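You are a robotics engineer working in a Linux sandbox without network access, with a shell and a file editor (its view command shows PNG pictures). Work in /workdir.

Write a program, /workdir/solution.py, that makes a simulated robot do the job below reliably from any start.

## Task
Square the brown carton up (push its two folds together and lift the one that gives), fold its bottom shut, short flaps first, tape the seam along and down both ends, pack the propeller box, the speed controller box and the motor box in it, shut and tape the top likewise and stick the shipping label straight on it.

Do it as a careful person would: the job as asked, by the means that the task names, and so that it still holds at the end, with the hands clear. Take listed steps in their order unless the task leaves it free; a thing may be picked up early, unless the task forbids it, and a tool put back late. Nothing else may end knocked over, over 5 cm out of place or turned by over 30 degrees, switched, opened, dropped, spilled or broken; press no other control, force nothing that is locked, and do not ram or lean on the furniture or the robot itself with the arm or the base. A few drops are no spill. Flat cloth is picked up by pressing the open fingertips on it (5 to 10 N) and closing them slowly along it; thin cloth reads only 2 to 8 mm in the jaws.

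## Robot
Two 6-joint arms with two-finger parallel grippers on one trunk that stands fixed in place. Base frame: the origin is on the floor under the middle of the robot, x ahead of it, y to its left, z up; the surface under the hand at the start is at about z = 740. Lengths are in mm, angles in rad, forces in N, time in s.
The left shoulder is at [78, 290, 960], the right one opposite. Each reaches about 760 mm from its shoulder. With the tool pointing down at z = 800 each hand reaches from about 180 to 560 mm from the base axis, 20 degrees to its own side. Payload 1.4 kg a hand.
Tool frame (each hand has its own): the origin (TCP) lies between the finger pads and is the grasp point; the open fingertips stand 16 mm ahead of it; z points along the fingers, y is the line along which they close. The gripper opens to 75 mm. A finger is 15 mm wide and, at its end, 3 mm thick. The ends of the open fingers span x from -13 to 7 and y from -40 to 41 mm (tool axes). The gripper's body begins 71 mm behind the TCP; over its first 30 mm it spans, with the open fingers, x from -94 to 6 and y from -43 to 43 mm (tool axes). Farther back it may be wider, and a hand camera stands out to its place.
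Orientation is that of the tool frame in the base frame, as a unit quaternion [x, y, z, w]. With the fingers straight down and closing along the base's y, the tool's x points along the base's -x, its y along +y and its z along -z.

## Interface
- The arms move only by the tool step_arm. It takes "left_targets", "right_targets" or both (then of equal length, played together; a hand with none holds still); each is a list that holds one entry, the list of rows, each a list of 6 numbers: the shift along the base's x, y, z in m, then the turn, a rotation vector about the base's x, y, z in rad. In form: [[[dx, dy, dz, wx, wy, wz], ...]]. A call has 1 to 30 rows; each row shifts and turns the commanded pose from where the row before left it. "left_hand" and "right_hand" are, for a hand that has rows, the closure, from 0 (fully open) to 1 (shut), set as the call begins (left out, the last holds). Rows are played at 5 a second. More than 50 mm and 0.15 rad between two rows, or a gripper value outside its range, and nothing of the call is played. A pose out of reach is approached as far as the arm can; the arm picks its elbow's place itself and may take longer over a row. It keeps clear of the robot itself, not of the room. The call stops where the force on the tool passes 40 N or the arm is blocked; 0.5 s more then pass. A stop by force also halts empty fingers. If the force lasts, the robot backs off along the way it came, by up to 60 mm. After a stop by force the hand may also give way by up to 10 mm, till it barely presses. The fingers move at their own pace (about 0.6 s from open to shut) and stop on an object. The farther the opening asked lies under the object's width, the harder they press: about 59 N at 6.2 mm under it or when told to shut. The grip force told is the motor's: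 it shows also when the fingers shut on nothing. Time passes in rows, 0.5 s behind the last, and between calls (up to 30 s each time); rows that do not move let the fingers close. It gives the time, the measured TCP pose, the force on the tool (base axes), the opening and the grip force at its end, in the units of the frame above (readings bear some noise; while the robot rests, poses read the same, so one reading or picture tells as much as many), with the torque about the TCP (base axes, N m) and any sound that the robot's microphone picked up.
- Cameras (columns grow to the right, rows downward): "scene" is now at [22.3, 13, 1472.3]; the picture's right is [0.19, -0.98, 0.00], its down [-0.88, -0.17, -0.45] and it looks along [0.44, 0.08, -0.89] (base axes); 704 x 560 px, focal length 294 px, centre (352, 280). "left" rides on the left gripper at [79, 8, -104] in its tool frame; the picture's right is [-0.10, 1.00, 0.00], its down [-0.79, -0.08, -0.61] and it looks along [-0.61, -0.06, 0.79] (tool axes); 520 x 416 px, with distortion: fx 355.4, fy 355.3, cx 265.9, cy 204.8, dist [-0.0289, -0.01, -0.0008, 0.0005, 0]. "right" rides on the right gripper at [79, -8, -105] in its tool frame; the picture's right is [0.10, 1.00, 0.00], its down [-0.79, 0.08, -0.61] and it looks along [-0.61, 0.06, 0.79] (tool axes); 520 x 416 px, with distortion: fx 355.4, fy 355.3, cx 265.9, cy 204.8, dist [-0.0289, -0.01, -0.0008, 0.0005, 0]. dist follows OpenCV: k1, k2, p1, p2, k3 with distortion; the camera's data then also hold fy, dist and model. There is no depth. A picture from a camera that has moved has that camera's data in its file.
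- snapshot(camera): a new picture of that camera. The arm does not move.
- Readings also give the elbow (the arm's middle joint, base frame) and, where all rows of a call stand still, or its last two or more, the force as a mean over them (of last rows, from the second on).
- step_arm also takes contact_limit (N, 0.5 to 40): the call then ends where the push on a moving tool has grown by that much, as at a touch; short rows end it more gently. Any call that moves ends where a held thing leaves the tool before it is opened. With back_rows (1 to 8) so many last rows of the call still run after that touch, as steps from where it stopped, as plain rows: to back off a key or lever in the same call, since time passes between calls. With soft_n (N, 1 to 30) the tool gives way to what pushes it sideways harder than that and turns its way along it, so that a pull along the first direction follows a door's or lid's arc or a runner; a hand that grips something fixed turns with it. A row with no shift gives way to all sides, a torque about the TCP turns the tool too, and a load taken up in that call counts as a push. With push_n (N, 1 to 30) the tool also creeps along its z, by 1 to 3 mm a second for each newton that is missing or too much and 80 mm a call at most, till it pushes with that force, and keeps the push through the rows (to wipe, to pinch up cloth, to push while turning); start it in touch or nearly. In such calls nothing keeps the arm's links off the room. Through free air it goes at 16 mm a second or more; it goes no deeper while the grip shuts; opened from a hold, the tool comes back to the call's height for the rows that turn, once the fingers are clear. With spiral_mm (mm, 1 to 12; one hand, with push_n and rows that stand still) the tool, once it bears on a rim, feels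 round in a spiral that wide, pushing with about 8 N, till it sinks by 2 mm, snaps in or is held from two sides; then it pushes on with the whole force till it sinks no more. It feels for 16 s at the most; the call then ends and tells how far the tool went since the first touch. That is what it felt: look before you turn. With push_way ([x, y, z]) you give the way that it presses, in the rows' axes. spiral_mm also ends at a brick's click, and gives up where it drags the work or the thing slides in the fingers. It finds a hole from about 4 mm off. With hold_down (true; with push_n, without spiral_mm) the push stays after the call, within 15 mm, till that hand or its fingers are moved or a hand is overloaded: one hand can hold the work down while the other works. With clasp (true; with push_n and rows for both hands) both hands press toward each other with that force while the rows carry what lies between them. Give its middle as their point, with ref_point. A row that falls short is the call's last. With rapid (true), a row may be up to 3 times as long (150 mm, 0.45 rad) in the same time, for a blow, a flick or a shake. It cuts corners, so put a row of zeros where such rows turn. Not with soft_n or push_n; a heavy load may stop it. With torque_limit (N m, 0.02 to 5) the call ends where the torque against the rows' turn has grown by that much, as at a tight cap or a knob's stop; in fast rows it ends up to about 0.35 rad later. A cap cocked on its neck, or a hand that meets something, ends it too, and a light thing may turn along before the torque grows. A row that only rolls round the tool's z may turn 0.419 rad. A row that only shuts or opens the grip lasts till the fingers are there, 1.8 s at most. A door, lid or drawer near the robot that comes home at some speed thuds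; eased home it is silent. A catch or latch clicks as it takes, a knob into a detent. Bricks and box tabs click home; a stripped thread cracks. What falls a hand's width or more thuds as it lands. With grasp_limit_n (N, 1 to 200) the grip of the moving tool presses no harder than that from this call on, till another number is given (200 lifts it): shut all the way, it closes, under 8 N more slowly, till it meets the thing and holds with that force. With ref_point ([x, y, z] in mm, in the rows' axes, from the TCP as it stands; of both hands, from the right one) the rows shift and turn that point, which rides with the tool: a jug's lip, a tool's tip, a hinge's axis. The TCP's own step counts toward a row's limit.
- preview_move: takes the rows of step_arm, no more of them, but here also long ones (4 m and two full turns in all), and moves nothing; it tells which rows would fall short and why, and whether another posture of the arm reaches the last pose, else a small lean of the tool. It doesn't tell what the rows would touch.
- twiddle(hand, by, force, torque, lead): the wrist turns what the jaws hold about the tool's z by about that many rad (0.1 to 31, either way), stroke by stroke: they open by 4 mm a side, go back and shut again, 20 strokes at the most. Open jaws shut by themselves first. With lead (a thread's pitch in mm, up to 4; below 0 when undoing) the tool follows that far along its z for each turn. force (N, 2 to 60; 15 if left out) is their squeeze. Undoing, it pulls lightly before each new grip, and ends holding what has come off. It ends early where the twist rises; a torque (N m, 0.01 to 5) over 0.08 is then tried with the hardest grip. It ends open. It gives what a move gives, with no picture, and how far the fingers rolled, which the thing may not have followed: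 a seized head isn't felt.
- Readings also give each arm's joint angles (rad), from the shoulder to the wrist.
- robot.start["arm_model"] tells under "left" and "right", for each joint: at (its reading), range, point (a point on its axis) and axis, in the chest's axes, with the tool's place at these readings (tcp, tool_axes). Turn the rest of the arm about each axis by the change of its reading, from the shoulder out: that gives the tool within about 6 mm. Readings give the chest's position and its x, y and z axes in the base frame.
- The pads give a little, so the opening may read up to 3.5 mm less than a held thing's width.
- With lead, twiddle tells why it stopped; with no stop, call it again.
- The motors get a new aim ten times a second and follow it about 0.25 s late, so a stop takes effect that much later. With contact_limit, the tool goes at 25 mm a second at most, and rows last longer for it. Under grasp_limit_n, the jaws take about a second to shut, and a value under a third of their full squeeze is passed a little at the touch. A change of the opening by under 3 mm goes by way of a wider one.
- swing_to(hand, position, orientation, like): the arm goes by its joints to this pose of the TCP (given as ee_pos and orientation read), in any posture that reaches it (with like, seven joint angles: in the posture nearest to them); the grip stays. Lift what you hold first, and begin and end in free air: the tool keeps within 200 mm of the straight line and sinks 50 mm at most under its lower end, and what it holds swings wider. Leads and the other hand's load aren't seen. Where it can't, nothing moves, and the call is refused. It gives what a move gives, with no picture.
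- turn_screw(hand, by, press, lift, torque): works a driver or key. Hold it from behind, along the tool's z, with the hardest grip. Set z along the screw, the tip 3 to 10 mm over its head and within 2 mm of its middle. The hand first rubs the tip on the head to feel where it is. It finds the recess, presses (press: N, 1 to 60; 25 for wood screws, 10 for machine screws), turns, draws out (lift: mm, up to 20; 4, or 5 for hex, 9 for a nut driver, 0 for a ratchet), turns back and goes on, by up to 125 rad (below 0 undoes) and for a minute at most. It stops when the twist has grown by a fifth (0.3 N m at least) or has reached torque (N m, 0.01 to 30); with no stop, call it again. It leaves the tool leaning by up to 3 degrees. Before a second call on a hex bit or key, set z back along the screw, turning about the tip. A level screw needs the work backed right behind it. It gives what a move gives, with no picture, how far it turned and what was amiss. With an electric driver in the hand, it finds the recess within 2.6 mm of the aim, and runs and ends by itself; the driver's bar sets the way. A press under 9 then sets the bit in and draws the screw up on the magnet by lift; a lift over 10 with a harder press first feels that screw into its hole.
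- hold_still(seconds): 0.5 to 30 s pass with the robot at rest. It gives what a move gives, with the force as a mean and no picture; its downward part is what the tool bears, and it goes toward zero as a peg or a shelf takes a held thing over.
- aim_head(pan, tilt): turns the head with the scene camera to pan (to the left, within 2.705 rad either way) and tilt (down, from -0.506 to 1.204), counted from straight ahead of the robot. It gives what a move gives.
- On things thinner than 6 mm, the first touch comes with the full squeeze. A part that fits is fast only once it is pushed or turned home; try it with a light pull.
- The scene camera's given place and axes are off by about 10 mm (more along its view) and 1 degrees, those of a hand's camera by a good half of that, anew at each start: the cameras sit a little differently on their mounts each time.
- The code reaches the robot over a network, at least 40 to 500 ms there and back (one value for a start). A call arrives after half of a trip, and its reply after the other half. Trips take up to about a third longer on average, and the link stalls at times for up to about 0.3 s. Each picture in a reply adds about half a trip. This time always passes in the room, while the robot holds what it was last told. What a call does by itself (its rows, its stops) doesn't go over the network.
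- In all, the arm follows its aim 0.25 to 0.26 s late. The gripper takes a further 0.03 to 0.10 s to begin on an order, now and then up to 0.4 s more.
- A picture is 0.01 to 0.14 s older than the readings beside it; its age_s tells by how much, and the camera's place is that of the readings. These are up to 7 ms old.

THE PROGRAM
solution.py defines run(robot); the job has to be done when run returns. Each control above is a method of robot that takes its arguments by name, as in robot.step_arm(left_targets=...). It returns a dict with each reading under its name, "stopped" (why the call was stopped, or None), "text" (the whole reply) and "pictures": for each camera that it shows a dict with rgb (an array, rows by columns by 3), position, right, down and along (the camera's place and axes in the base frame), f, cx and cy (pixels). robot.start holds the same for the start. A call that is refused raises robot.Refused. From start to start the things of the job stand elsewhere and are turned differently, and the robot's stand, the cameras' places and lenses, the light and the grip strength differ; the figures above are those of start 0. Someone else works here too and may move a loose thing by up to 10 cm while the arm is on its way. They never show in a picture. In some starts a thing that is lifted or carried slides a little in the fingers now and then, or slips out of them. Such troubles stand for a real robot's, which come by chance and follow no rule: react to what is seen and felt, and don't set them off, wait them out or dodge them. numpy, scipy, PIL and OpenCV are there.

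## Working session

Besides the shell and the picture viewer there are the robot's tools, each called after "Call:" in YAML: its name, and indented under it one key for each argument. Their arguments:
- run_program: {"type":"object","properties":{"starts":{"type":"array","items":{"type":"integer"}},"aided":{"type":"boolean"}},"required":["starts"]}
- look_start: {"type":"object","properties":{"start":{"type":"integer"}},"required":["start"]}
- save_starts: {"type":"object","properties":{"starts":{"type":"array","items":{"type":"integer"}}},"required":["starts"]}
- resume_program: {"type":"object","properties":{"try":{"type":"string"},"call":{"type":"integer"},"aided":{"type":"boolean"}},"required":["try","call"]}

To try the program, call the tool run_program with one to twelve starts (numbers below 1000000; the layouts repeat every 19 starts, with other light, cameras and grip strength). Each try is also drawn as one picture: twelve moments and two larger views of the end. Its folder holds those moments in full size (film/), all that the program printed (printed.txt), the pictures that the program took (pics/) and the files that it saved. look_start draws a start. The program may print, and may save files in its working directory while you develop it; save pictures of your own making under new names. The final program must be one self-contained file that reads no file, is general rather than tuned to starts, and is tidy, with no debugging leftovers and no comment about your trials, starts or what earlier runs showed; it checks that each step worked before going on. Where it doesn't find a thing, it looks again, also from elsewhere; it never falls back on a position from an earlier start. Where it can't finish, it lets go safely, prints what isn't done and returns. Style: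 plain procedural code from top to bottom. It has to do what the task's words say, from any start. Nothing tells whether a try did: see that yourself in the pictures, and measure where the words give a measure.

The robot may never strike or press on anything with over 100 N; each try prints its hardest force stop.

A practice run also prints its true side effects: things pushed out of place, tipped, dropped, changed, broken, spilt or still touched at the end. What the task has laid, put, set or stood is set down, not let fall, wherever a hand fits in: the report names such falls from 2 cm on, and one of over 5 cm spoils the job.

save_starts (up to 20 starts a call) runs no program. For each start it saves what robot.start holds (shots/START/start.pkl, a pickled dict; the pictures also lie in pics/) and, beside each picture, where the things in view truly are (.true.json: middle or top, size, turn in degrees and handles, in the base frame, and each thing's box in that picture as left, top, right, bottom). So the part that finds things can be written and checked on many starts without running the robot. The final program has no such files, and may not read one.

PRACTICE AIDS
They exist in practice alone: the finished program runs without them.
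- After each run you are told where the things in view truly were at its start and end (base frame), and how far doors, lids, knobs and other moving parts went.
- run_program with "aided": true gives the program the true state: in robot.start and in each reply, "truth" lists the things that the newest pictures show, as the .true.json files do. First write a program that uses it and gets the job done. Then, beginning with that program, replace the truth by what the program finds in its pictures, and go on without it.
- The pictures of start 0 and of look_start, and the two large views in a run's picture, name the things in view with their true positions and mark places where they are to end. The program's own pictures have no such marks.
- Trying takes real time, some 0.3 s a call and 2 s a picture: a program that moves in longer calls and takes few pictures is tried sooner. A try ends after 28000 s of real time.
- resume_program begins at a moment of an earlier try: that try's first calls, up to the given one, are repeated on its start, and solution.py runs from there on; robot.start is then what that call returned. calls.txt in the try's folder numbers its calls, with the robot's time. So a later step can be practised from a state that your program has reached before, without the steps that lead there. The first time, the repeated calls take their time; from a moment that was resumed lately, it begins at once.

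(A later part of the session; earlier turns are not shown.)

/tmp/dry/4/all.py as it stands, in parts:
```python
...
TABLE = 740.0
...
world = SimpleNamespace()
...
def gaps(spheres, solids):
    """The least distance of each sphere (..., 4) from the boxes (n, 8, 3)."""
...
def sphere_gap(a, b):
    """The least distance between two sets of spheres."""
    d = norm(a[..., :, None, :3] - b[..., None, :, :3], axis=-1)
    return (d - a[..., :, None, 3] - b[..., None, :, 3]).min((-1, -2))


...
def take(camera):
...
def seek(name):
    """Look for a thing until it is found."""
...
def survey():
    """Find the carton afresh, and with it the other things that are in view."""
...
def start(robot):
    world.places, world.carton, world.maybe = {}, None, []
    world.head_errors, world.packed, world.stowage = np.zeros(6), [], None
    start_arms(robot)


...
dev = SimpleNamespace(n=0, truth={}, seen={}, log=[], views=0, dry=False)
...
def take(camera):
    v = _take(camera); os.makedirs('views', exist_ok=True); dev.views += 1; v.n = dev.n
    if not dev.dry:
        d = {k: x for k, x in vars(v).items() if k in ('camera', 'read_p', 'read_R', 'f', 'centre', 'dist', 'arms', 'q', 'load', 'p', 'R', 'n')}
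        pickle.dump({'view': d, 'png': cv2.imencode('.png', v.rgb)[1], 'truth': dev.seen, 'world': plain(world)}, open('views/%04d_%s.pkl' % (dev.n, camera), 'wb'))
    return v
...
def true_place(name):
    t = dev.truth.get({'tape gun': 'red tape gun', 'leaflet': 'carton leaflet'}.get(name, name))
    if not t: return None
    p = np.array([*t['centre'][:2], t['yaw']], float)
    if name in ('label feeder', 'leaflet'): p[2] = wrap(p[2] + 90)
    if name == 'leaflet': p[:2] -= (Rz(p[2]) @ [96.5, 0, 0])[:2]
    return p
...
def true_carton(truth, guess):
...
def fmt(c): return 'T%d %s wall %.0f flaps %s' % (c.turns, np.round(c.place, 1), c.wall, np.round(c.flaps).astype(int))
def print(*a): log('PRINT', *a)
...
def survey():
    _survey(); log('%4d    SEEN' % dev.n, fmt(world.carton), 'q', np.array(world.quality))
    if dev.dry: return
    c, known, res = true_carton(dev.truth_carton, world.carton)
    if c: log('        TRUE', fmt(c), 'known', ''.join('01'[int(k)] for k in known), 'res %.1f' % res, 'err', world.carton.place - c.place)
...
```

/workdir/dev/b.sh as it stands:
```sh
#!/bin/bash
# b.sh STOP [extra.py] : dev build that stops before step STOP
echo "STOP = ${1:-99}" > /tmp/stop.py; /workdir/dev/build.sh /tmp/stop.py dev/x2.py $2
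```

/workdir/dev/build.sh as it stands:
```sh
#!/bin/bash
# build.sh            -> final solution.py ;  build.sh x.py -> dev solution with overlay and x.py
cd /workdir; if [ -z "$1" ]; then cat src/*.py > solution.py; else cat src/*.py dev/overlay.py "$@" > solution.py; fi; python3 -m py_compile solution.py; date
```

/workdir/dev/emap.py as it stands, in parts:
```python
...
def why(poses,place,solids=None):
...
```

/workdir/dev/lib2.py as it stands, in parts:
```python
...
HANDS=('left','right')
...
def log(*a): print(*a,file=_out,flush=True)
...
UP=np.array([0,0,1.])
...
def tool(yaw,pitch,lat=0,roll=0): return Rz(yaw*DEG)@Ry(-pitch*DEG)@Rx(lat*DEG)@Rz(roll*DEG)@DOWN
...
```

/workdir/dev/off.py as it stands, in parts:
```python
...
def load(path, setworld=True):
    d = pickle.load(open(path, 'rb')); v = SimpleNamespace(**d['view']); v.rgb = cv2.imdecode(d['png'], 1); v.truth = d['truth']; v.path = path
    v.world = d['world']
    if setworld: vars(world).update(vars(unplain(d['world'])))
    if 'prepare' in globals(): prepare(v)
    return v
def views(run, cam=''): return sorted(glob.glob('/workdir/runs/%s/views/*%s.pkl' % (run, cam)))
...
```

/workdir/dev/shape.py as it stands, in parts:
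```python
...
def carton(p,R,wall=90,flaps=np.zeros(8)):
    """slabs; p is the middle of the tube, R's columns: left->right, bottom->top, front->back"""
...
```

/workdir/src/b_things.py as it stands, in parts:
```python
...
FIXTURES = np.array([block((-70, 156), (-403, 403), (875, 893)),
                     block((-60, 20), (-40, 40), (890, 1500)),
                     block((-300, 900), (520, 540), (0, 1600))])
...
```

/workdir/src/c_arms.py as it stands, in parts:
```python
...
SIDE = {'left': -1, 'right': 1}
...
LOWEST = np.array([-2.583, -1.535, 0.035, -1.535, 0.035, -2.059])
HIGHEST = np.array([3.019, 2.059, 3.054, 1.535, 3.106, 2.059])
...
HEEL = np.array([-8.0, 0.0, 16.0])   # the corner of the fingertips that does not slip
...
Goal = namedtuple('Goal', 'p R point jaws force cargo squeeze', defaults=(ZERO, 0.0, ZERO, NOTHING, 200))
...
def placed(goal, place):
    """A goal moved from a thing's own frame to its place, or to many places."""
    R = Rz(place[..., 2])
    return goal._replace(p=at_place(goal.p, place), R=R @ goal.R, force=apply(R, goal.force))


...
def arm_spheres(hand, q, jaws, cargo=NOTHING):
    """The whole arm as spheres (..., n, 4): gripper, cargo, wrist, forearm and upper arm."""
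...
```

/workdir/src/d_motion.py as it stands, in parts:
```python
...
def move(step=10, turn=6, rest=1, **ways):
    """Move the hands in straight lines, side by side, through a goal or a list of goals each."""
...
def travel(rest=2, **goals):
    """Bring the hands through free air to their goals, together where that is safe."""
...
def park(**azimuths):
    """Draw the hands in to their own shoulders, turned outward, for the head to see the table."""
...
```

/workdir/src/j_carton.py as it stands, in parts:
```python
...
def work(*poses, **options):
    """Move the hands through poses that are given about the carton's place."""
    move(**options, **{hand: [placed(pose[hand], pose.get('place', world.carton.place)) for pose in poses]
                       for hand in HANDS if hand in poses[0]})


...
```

```bash
cd /workdir
sed -n '/^ 100    SEEN/,/^ 127    SEEN/p' runs/044_start15/out.txt | grep -v "FIND\|park" | cut -c1-130; grep -A1 "SEEN" runs/044_start16/out.txt | grep TRUE | cut -c14-40 | head -12 | tr '\n' ' '; sed -n '/^ 119  >> carry/,/SEEN/p' runs/044_start11/out.txt | grep -v "FIND\|park" | cut -c1-130
```

```text
 100    SEEN T0 [ 467.2 -257.2   -1. ] wall 2 flaps [1 0 1 0 0 0 0 0] q 0.5112597043641289
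        TRUE T0 [ 464.8 -250.     0.1] wall 2 flaps [0 0 0 0 0 0 0 0] known 11110110 res 0.7 err [ 2.4 -7.2 -1. ]
      ease max 1.25 at [ 385. -320.  -20.], n>0.7: 77 of 150
 101  172 approach r [ 464. -447.  783.] e [0.2 0.6 7.5] [ 1.  -1.2 -0.6] F [ 0.4  0.7 -2.8] w0
 101  172 approach l [470. -67. 786.] e [-4.9  0.1 -2.3] [ 0.8  0.5 -0.1] F [ 1.2  0.1 -0.8] w0
 103  174 work l [470. -69. 746.] e [-4.6 -0.1 -1.4] [ 0.8  0.4 -0. ] F [ 1.4  0.  -1.2] w0
 103  174 work r [ 464. -445.  743.] e [-1.4  0.9  7.9] [ 1.1 -1.2 -0.4] F [ 0.4  0.8 -3.1] w0
 104  176 settle l [470. -69. 746.] e [-4.5  0.7 -3.9] [ 0.5  0.2 -0.3] F [0.4 0.6 0.1] w0
 104  176 settle r [ 464. -445.  743.] e [-3.5  3.2 -2.6] [0.7 0.3 0.1] F [-0.1 -0.2  1.1] w0
 105  177 settle l [470. -69. 746.] e [-0.9  1.1 -2.3] [ 0.1  0.2 -0. ] F [-0.3  0.1  0.7] w0
 105  177 settle r [ 464. -445.  743.] e [ 3.3 -1.4  2.1] [-0.5 -0.3  0. ] F [-0.  -0.2 -0.9] w0
 106  178 settle l [470. -69. 746.] e [ 0.8 -0.6  1. ] [-0.1 -0.  -0.1] F [ 0.  -0.1 -0.1] w0
 106  178 settle r [ 464. -445.  743.] e [-3.4  3.  -1.7] [0.5 0.6 0.1] F [ 0.1 -0.4  0.5] w0
 107  179 settle r [ 464. -445.  743.] e [ 1.2 -0.3  0.2] [-0.2 -0.1 -0.2] F [-0.1 -0.1 -0.1] w0
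 108  181 work l [470. -79. 746.] e [ 3.7 -6.   5.7] [-1.6 -0.8  0.1] F [-0.5 -0.5 -0.3] w0
 108  181 work r [ 464. -435.  743.] e [-0.7 -1.2 -2.2] [-0.3  0.4 -0.5] F [0.1 1.2 0.8] w0
 109  182 work l [470. -79. 746.] e [  4.  -14.5  10.8] [-3.2 -0.7 -0.2] F [-0.  -1.3 -0.9] w0
 109  182 work r [ 464. -435.  743.] e [-0.1 -0.4 -2.2] [-0.   0.3 -0.8] F [0.1 2.3 0.8] w0
 110  184 work l [ 435. -117.  746.] e [  2.9 -17.7  11. ] [-4.3 -0.9 -0.7] F [-0.8 -0.2 -0.1] w0
 110  184 work r [ 435. -473.  743.] e [12.9 20.5 -1.4] [ 4.4 -2.4  0.3] F [-2.  -1.3  0.8] w0
 111  186 work l [ 435. -117.  746.] e [  2.6 -17.3  10.8] [-4.2 -0.8 -0.6] F [-0.7 -0.2 -0.1] w0
 111  186 work r [ 435. -473.  743.] e [11.7 19.8 -1.9] [ 4.3 -2.3  0.4] F [-1.9 -1.   0.9] w0
 112  187 work l [ 435. -107.  746.] e [ 2.9 -9.1  4.9] [-1.7 -0.8 -0.2] F [-0.1  0.8 -0.4] w0
 112  187 work r [ 435. -483.  743.] e [3.3 0.5 1.5] [ 0.8 -0.8 -0.3] F [ 0.1  0.2 -0.5] w0
 113  189 work l [ 435. -105.  786.] e [ 0.7  0.4 -2.2] [ 0.1  0.4 -0.2] F [-0.3 -0.2  0.9] w0
 113  189 work r [ 435. -485.  783.] e [ 1.3  3.4 -4.5] [ 1.3  0.3 -0.3] F [ 0.1 -0.4  1.6] w0
 115    SEEN T0 [ 467.  -255.8   -1. ] wall 2 flaps [ 2 -1  1  0  0  1  0  0] q 0.5092523170696137
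        TRUE T0 [ 465.  -248.6   -0.1] wall 2 flaps [0 0 0 0 0 0 0 0] known 11111110 res 0.9 err [ 2.  -7.2 -0.9]
      ease max -0.23 at [ 467.  -255.8   -1. ], n>0.7: 0 of 1
      ease max 1.25 at [ 385. -345.  -20.], n>0.7: 80 of 768
 115  >> carry 0 squaring
      ease max 1.25 at [ 385. -320.  -20.], n>0.7: 75 of 150
 116  202 approach r [ 464. -446.  783.] e [2.1 0.5 9.2] [ 1.  -1.5 -0.6] F [ 0.4  0.6 -3.5] w0
 116  202 approach l [470. -66. 786.] e [-5.3  0.4 -1.9] [ 0.8  0.9 -0. ] F [ 1.4 -0.2 -0.9] w0
 118  204 work l [470. -68. 746.] e [-5.3  1.2  1. ] [0.6 0.6 0.1] F [ 1.4 -0.2 -1.6] w0
 118  204 work r [ 464. -444.  743.] e [-2.4  1.   6.5] [ 1.2 -1.  -0.4] F [ 0.4  0.9 -2.5] w0
 119  205 settle l [470. -68. 746.] e [-1.5 -1.3 -0.2] [ 0.3 -0.  -0.1] F [ 0.7  0.2 -0.7] w0
 119  205 settle r [ 464. -444.  743.] e [0.1 1.2 0.2] [ 0.1 -0.1  0.1] F [-0.1 -0.2 -0.1] w0
 120  206 work l [470. -78. 746.] e [ 2.8 -1.4  1.3] [-0.5 -0.6  0.4] F [-0.5 -0.7  0.1] w0
 120  206 work r [ 464. -434.  743.] e [-2.7  0.8 -2.2] [-0.   0.3 -0.4] F [-0.1  1.   0.9] w0
 121  208 work l [470. -78. 746.] e [ 2.9 -2.   1.4] [-0.6 -0.6  0.4] F [-0.4 -2.   0.1] w0
 121  208 work r [ 464. -434.  743.] e [-2.3  1.2 -2. ] [-0.2  0.1 -0.4] F [-0.4  2.1  1. ] w0
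 122  210 work l [ 435. -117.  746.] e [ 7.1 10.5  1.5] [ 1.7 -1.2  0.9] F [-0.9 -3.5 -0.5] w0
 122  210 work r [ 435. -473.  743.] e [ 9.9 14.1 -1.5] [ 2.7 -2.4  0.3] F [-2.2 -0.   1.5] w0
 123  211 work l [ 435. -117.  746.] e [ 6.9 10.8  0.4] [ 1.7 -1.1  1. ] F [-1.  -3.4 -0.3] w0
 123  211 work r [ 435. -473.  743.] e [ 9.9 14.  -1.5] [ 2.7 -2.4  0.4] F [-2.2 -0.   1.5] w0
 124  213 work l [ 435. -107.  746.] e [ 3.8  2.4 -3.6] [ 1.3 -1.   0.4] F [ 0.2 -0.3 -0.4] w0
 124  213 work r [ 435. -483.  743.] e [ 1.3  5.  -0.3] [ 1.4 -0.4 -0.3] F [-0.1 -0.5  0. ] w0
 125  215 work l [ 435. -105.  786.] e [-1.4  2.9 -8.8] [ 1.1 -0.1  0.1] F [-0.1  0.4  1.1] w0
 125  215 work r [ 435. -485.  783.] e [-1.7  7.5 -7.2] [1.7 0.5 0. ] F [-0.3 -0.9  2.8] w0
 127    SEEN T0 [ 443.8 -282.3    1.3] wall 2 flaps [ 3 -1  1  1  1  1  0  0] q 0.5243757255301352
T0 [ 462.5 -281.4  -18.9] w T0 [ 462.5 -281.4  -18.9] w T0 [ 467.4 -267.5  -19.3] w T0 [ 410.9 -338.5   -1. ] w T0 [ 411.2 -335.5   -1.8] w T0 [ 410.8 -334.8   -1.8] w T0 [ 411.  -330.6   -2.3] w T0 [ 411.5 -326.2   -2.5] w T0 [ 411.7 -322.1   -2.9] w T0 [ 412.2 -316.8   -3.2] w T0 [ 412.7 -313.6   -3.1] w T0 [ 413.2 -312.4   -3.2] w  119  >> carry 0 squaring
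      ease max 1.25 at [ 385. -345.  -20.], n>0.7: 80 of 90
 120  230 approach r [ 495. -389.  783.] e [2.6 4.  0.3] [-0.3 -0.9 -0.2] F [-1.1 -1.2  0.4] w0
 120  230 approach l [447. -12. 783.] e [-5.4  5.5 -0.5] [ 0.9  0.7 -0.1] F [ 0.2 -0.3 -0. ] w0
 122  233 work l [447. -14. 743.] e [-3.5  6.   0.2] [0.7 0.2 0.1] F [-0.3 -0.3 -0.1] w0
 122  233 work r [ 494. -387.  743.] e [0.5 3.1 0.2] [-0.4 -0.8 -0. ] F [-1.1 -0.8  0.6] w0
 123  234 settle l [447. -14. 743.] e [-6.7  4.2 -3. ] [ 0.8  1.1 -0.2] F [ 0.4 -0.1  0.6] w0
 123  234 settle r [ 494. -387.  743.] e [-0.5  2.2 -2.1] [ 0.1 -0.3 -0.2] F [-0.7 -0.4  1.2] w0
 124  236 settle l [447. -14. 743.] e [ 2.1 -2.5  0.3] [-0.3 -0.3 -0.1] F [-0.   0.2  0.1] w0
 124  236 settle r [ 494. -387.  743.] e [ 1.  -0.  -0.5] [-0.1 -0.2  0.1] F [-0.2 -0.   0.3] w0
 125  237 settle l [447. -14. 743.] e [ 0.3 -1.4 -3.1] [-0.2 -0.1 -0.1] F [-0.3  0.5  1.2] w0
 126  238 settle l [447. -14. 743.] e [-5.1 -0.3 -2.9] [ 0.4  0.6 -0.2] F [0.6 0.5 0.9] w0
 127  240 work l [449. -24. 743.] e [-2.3 -8.7  3.7] [-1.3 -0.4 -0.6] F [ 0.6  0.6 -0.3] w0
 127  240 work r [ 493. -377.  743.] e [ 0.2 -4.2 -2.2] [-0.  -0.   0.1] F [-0.1  2.1  0.9] w0
 128  241 work l [449. -24. 743.] e [ -0.1 -14.8   7.5] [-2.5 -0.7 -0.6] F [ 0.9 -0.3 -1.2] w0
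 128  241 work r [ 493. -377.  743.] e [-0.1 -4.  -1.9] [-0.2 -0.  -0.3] F [-0.3  3.2  0.8] w0
 129  244 work l [379. -70. 743.] e [ 12.2 -15.4   6.4] [-2.4 -3.  -0.5] F [-0.2 -0.4 -0.1] w0
 129  244 work r [ 441. -420.  743.] e [16.5 18.5 -1.6] [ 3.8 -3.2  0.8] F [-3.2 -1.2  1.9] w0
 130  245 work l [379. -70. 743.] e [ 12.  -15.2   6.1] [-2.4 -3.  -0.4] F [-0.2 -0.4 -0. ] w0
 130  245 work r [ 441. -420.  743.] e [16.2 17.7 -1.4] [ 3.6 -3.2  1. ] F [-3.1 -1.   1.8] w0
 131  247 work l [377. -60. 743.] e [  6.  -13.4   5.8] [-1.7 -2.2 -0.4] F [ 0.3  1.8 -0.2] w0
 131  247 work r [ 443. -430.  743.] e [ 0.3 -0.3 -1.7] [ 0.5 -0.2  0.2] F [-0.1  0.5  0.9] w0
 132  249 work l [377. -58. 783.] e [-3.6 -1.  -2.1] [ 1.   0.1 -0.8] F [1.2 0.5 0.9] w0
 132  249 work r [ 443. -432.  783.] e [-3.3  1.  -8.6] [0.8 0.8 0.1] F [-0.3  0.5  3.7] w0
 134    SEEN T0 [ 459.3 -210.    14.5] wall 2 flaps [ 3 -2  1  1  0  1  0  0] q 0.4130568706526329
```

```bash
cd /workdir && cat dev/e24.py | cut -c1-200 | head -24; grep -n "def tool\|def sidetool\|def endtool" -A2 dev/lib2.py | cut -c1-200; cat > dev/x3.py <<'E'

def peek(tag=''):
    take('scene'); c = true_carton(dev.seen, world.carton)[0]; log('      PEEK', tag, fmt(c) if c else None, 'feeder', true_place('label feeder'))
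def exp():
    c = world.carton; peek()
    def g(hand, pitch, h=0, down=0, jaws=0.0):
        return Goal(np.array([0, -SIDE[hand] * 135, TABLE + 9 + h]), tool(0, pitch, 0, 180), HEEL, jaws, -down * UP)
    def pose(place, *a, **k): return {**{h: g(h, *a, **k) for h in HANDS}, 'place': place}
    p0 = c.place
    for pitch, N, d in ((25, 3, (-40, 10, 10)), (25, 6, (30, -10, -15))):
        p1 = p0 + d
        travel(**{h: placed(g(h, pitch, 40), p0) for h in HANDS}); work(pose(p0, pitch), rest=2); work(pose(p0, pitch, 0, N), rest=2)
        work(*[pose(p0 + t * np.array(d), pitch, 0, N) for t in np.linspace(0, 1, 5)[1:]], step=8, rest=2)
        work(pose(p1, pitch), pose(p1, pitch, 40)); park(); peek('wanted %s' % (d,)); survey(); p0 = world.carton.place
    f0 = world.places['label feeder']
    def f(place, h=0, down=0): return placed(Goal(np.array([32, 0, TABLE + 75 + h]), tool(0, 25, 0, 180), HEEL, 70.0, -down * UP), place)
    for N, d in ((8, (-30, 80, 10)), (14, (-30, 40, -10))):
        f1 = f0 + d
        travel(left=f(f0, 40)); move(left=f(f0), rest=2); move(left=f(f0, 0, N), rest=2)
        move(left=[f(f0 + t * np.array(d), 0, N) for t in np.linspace(0, 1, 5)[1:]], step=8, rest=2)
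        move(left=[f(f1), f(f1, 40)]); park(); peek('wanted %s' % (d,)); seek('label feeder'); f0 = world.places['label feeder']
STEPS = STEPS[:1] + (('exp', exp),)
E
dev/b.sh 2 dev/x3.py; cat > /tmp/t.py <<'E'
exec(open('/workdir/dev/off.py').read()); exec(open('/workdir/dev/emap.py').read())
for roll,yaw,pitch in ((180,0,25),(180,-30,25),(0,0,-20),(180,30,25),(180,-60,25)):
  print(roll,yaw,pitch)
  why([{h:Goal(np.array([0, -SIDE[h] * 135, TABLE + 9]), tool(yaw, pitch, 0, roll), HEEL, 0., -3 * UP) for h in HANDS}],(467,-257,0))
  why([{'left':Goal(np.array([32, 0, TABLE + 75]), tool(yaw, pitch, 0, roll), HEEL, 70.0, -8 * UP)}],(601,50,0))
E
python3 /tmp/t.py
```

```text
def slide(k,c1,yaw1):
    m=S.mem; c0,R0=m['p'].copy(),m['R']; y0=yawof(R0); t=m['flaps'][k]; a,B=pinch(k,sidetool('left',y0,-t,74,-1),'s0')
    def body(u): return np.r_[c0[:2]+(np.array(c1)-c0[:2])*u,c0[2]],Rz((yaw1-y0)*u*DEG)@R0
    believe(*body(1)); go(left=[(body(u)[0]+body(u)[1]@a+[0,0,2],body(u)[1]@B) for u in np.linspace(0,1,5)[1:]],step=10,astep=.05,still=3); grip('left',.6)
    p,R,F=S.goal['left']; go(left=(p-70*R[:,2],),step=10); see('s1')
def run(robot):
    begin(robot,'039',16); m=S.mem
    holdflaps(lam=42,F=11.5); c,yaw,W,L=axes(); top=c[2]+49.8; B=np.zeros(3)
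    def g(s,z,l,f=ZERO): return np.r_[(c+s*L)[:2],top+z]+B,upright(l,yaw)@S.Rg,f
    def loc():
        p,R=where('right'); log('      at s %.1f w %.1f z %.1f'%((p-c)@L,(p-c)@W,p[2]-top)); return np.array([(p-c)@L,(p-c)@W,p[2]-top])
    def land(s,z,l,f=ZERO,use=(1,1,1)):
        for i in range(3):
            e=(np.array([s,0,z])-loc())*use
            if np.abs(e).max()<2 or DRY: break
            B[:]+=.8*(e[0]*L+e[1]*W+e[2]*UP); go(right=g(s,z,l,f),still=3,quiet=True)
    go(right=(S.goal['right'][0]+[0,0,40],)); jgo(right=g(-145,10,-15)); go(right=g(-135,-50,-25),step=12,still=3); land(-135,-50,-25); see('a'); guncheck()
    go(right=g(-118,-50,-25),step=5,still=1)
    p,R,F=S.goal['left']; go(left=[(p,R,F),(p,R,F-2.5*L)],right=[g(-117,-50,-25,2*L),g(-117,-50,-25,5.5*L)],still=3); loc()
    go(right=g(-117,-6,-25,5.5*L),step=5,still=2); loc()
    go(left=(p,R,F),right=[g(-117,-6,-25,1*L),g(-117,4,-22),g(-112,12,-18),g(-96,12,-12)],step=4,still=2); land(-96,11,-12)
    go(right=[g(-96,10,-12,-2*UP+.5*L),g(-96,10,-12,-7*UP+L)],still=3); loc(); see('a1')
    for s,l in ((-70,-5),(-40,0)):
        go(right=g(s,10,l,-7*UP+L),step=5,still=2); loc()
232:def sidetool(h,yaw,th,lam,flip):
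233-    n=np.array([0,SIDE[h]*1.,0]); d=Ry(-th*DEG)@-UP; z=d*np.cos(lam*DEG)+n*np.sin(lam*DEG); x=(n*np.cos(lam*DEG)-d*np.sin(lam*DEG))*flip
234-    return Rz(yaw*DEG)@np.c_[x,np.cross(z,x),z]
--
262:def endtool(h,yaw,lam,pitch,flip=-1):
263-    """leans outward by lam over the end of the carton; flip -1: camera outward"""
264-    return sidetool(h,yaw,pitch,lam,flip)
265:def tool(yaw,pitch,lat=0,roll=0): return Rz(yaw*DEG)@Ry(-pitch*DEG)@Rx(lat*DEG)@Rz(roll*DEG)@DOWN
266-def pinchfold(k,top,back,name='p'):
267-    m=S.mem; ref('left',ZERO); t0=m['flaps'][k]; near=arc(k,0,0,0)[0][0]<m['p'][0]; yaw=yawof(m['R']); c=arc(k,0,0,10)[0][1]>arc(k,0,0,0)[0][1]
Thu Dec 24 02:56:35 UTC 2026
180 0 25
0 l m-0.17 J6 -0.17 aimJ6 -0.17 gap 87(#38) aimfix 84 self 215 | r m-0.81 J6 -0.81 aimJ6 -0.81 gap 146(#25) aimfix 142 self 191 | arms 137 143
0 l m-0.63 J6 -0.63 aimJ6 -0.63 gap 107(#38) aimfix 101 self 209
180 -30 25
0 l m-0.77 J6 -0.77 aimJ6 -0.77 gap 112(#38) aimfix 109 self 228 | r m-0.71 J6 -0.71 aimJ6 -0.71 gap 160(#38) aimfix 157 self 193 | arms 147 152
0 l m-0.96 J6 -0.96 aimJ6 -0.96 gap 117(#38) aimfix 110 self 214
0 0 -20
0 l m-2.81 J4 -0.10 aimJ4 -0.07 gap 40(#38) aimfix 38 self 94 | r m-0.17 J4 -0.17 aimJ4 -0.14 gap 65(#38) aimfix 64 self 52 | arms 215 215
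0 l m-4.14 J4 -0.24 aimJ4 -0.15 gap 69(#38) aimfix 64 self 53
180 30 25
0 l m-0.64 J3 0.21 aimJ4 0.20 gap 29(#38) aimfix 26 self 178 | r m-0.17 J6 -0.17 aimJ6 -0.17 gap 153(#38) aimfix 152 self 210 | arms 138 137
0 l m-0.42 J6 -0.03 aimJ6 -0.03 gap 62(#38) aimfix 55 self 179
180 -60 25
0 l m-0.81 J6 -0.81 aimJ6 -0.81 gap 113(#38) aimfix 111 self 229 | r m-0.07 J6 -0.07 aimJ6 -0.07 gap 152(#38) aimfix 151 self 212 | arms 89 96
0 l m-0.37 J6 -0.37 aimJ6 -0.37 gap 98(#38) aimfix 92 self 199
```

```bash
cd /workdir && cat > /tmp/t.py <<'E'
exec(open('/workdir/dev/off.py').read())
np.set_printoptions(precision=2)
def show(run,calls,h):
    L={e[0]:e for e in pickle.load(open('/workdir/runs/%s/log.pkl'%run,'rb'))}; v=load(views(run,'scene')[-1])
    for n in calls:
        e=L[n]; q=np.array(e[3][h+'_joint angles'])[[0,1,3,4,5,6]]; sent,wanted=e[4][h][:2]; S=arm_spheres(h,q,52)
        print(n,'q',q,'sent-q',sent-q,'fix',gaps(S[:-3],FIXTURES).min().round(),gaps(S[:-3],FIXTURES).argmin(),'self',(sphere_gap(S[:-20],S[-6:])).round(), [k for k in e[3] if 'reach' in k], e[3]['text'].split('\n')[-1][:100] if 0 else '')
show('044_start15',(213,214,215,216),'right')
show('044_start17',(100,101,102,103,104,105,106,107),'right')
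print(LOWEST,HIGHEST)
import json
print(json.dumps([(j['range']) for j in pickle.load(open('/workdir/shots/0/start.pkl','rb'))['arm_model']['right']['joints']]) if 0 else '')
E
python3 /tmp/t.py; grep -n "!!" runs/044_start17/out.txt | cut -c1-250; sed -n '/^ 114  >> pick/,/PRINT/p' runs/044_start17/out.txt | cut -c1-130
```

```text
213 q [-0.03  0.64  1.55  1.17  0.65 -1.62] sent-q [ 0.03  0.02  0.02 -0.    0.01  0.01] fix 154.0 38 self 200.0 [] 
214 q [-0.03  0.66  1.59  1.12  0.65 -1.62] sent-q [ 0.02  0.02  0.04 -0.03  0.01  0.  ] fix 152.0 38 self 203.0 [] 
215 q [-0.06  0.67  1.56  1.2   0.72 -1.66] sent-q [-0.    0.01  0.02 -0.04  0.03 -0.01] fix 151.0 38 self 198.0 [] 
216 q [-0.11  0.67  1.52  1.28  0.73 -1.72] sent-q [ 0.    0.01  0.02 -0.03  0.03 -0.01] fix 151.0 38 self 192.0 [] 
100 q [-0.49  0.44  1.94  0.29  1.25 -0.6 ] sent-q [-0.   -0.02 -0.05 -0.02 -0.05  0.  ] fix 161.0 21 self 231.0 [] 
101 q [-0.99  1.02  0.85  0.95  1.1  -1.08] sent-q [ 0.    0.04 -0.09  0.02 -0.06 -0.01] fix 111.0 38 self 210.0 [] 
102 q [-0.99  1.07  0.97  0.77  1.1  -1.08] sent-q [ 0.    0.04 -0.06  0.01 -0.06 -0.01] fix 106.0 38 self 219.0 [] 
103 q [-0.98  1.12  0.95  0.79  1.1  -1.08] sent-q [ 0.01  0.04 -0.09  0.03 -0.03 -0.01] fix 99.0 38 self 219.0 [] 
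104 q [-0.98  1.13  0.91  0.82  1.1  -1.08] sent-q [ 0.01  0.04 -0.08  0.03 -0.03 -0.01] fix 98.0 38 self 217.0 [] 
105 q [-0.98  1.13  0.93  0.8   1.1  -1.08] sent-q [ 0.01  0.05 -0.06  0.01 -0.02 -0.01] fix 97.0 38 self 218.0 [] 
106 q [-0.98  1.13  0.93  0.8   1.1  -1.08] sent-q [ 0.01  0.07 -0.05  0.05  0.02 -0.01] fix 97.0 38 self 218.0 [] 
107 q [-0.98  1.13  0.93  0.8   1.1  -1.08] sent-q [ 0.01  0.08 -0.05  0.05  0.03 -0.01] fix 98.0 38 self 218.0 ['right hand out of reach, approached as far as the arm can'] 
[-2.58 -1.53  0.04 -1.53  0.04 -2.06] [3.02 2.06 3.05 1.53 3.11 2.06]

100:      !! right hand : row 1 (row 1: the arm can't take that pose from this posture; short by 0.0 mm and 0.052 rad)
342:      !! stopped in row 14 (left hand): the held thing left the tool; the commanded pose is now the measured one
364:      !! stopped in row 15 (left hand): the held thing left the tool; the commanded pose is now the measured one
386:      !! stopped in row 4 (left hand): the held thing left the tool; the commanded pose is now the measured one
408:      !! stopped in row 4 (left hand): the held thing left the tool; the commanded pose is now the measured one
 114  >> pick motor box right
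 115  277 pick r [ 329. -359.  829.] e [ -7.4   7.1 -24.4] [ 0.1  0.3 -0.3] F [-1.1 -6.7 -1.8] w75
 116    FIND right motor box [ 328.3 -396.5  -89.8] q 0.65 err [-9.7  4.5  0.2]
 117  281 pick r [ 330. -397.  764.] e [-10.5   4.6 -20.6] [-1.4  0.4  0. ] F [-1.2 -8.  -5.3] w75
 118  282 settle r [ 330. -397.  764.] e [ -6.9  -1.2 -14.7] [ 0.5  0.8 -0.1] F [-2.2  3.4  6.1] w75
 119  284 settle r [ 330. -397.  764.] e [0.8 0.6 1. ] [ 0.3  0.2 -0. ] F [0.4 0.1 0.2] w75
 120  287 pick r [ 330. -397.  764.] e [0.1 0.3 2.3] [ 0.2  0.4 -0. ] F [ 0.7 -0.1 -0.3] w60
 121  290 pick r [ 330. -397.  764.] e [1.4 0.4 2.5] [ 0.2  0.1 -0. ] F [ 0.6 -0.  -0.3] w75
PRINT square the carton up: the fingers have missed the motor box
```

```bash
cd /workdir && ls && ls src dev && wc -l src/*.py
```

```text
__pycache__
dev
pics
runs
shots
solution.py
src
start0
dev:
b.sh
build.sh
cal042.pkl
cal1.py
cal2.py
cal3.py
crop.py
dall.sh
devcal.py
dry.py
dry2.py
dry3.py
e1.py
e10.py
e11.py
e12.py
e13.py
e14.py
e15.py
e16.py
e17.py
e18.py
e19.py
e2.py
e20.py
e21.py
e22.py
e23.py
e24.py
e25.py
e3.py
e4.py
e5.py
e6.py
e7.py
e8.py
e9.py
edge.py
emap.py
kin.py
last.sh
layouts.pkl
layouts.py
lib0.py
lib1.py
lib2.py
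maps.py
mk.sh
mont.py
off.py
overlay.py
s2.sh
shape.py
sph.py
sub.py
sum.sh
top.py
viz.py
x1.py
x2.py
x3.py
zoom.py

src:
a_geometry.py
b_things.py
c_arms.py
d_motion.py
e_vision.py
f_finding.py
g_looking.py
h_planning.py
i_handling.py
j_carton.py
k_taping.py
z_run.py
  127 src/a_geometry.py
  105 src/b_things.py
  175 src/c_arms.py
  234 src/d_motion.py
  273 src/e_vision.py
  114 src/f_finding.py
   93 src/g_looking.py
   81 src/h_planning.py
  158 src/i_handling.py
  345 src/j_carton.py
  291 src/k_taping.py
   55 src/z_run.py
 2051 total
```

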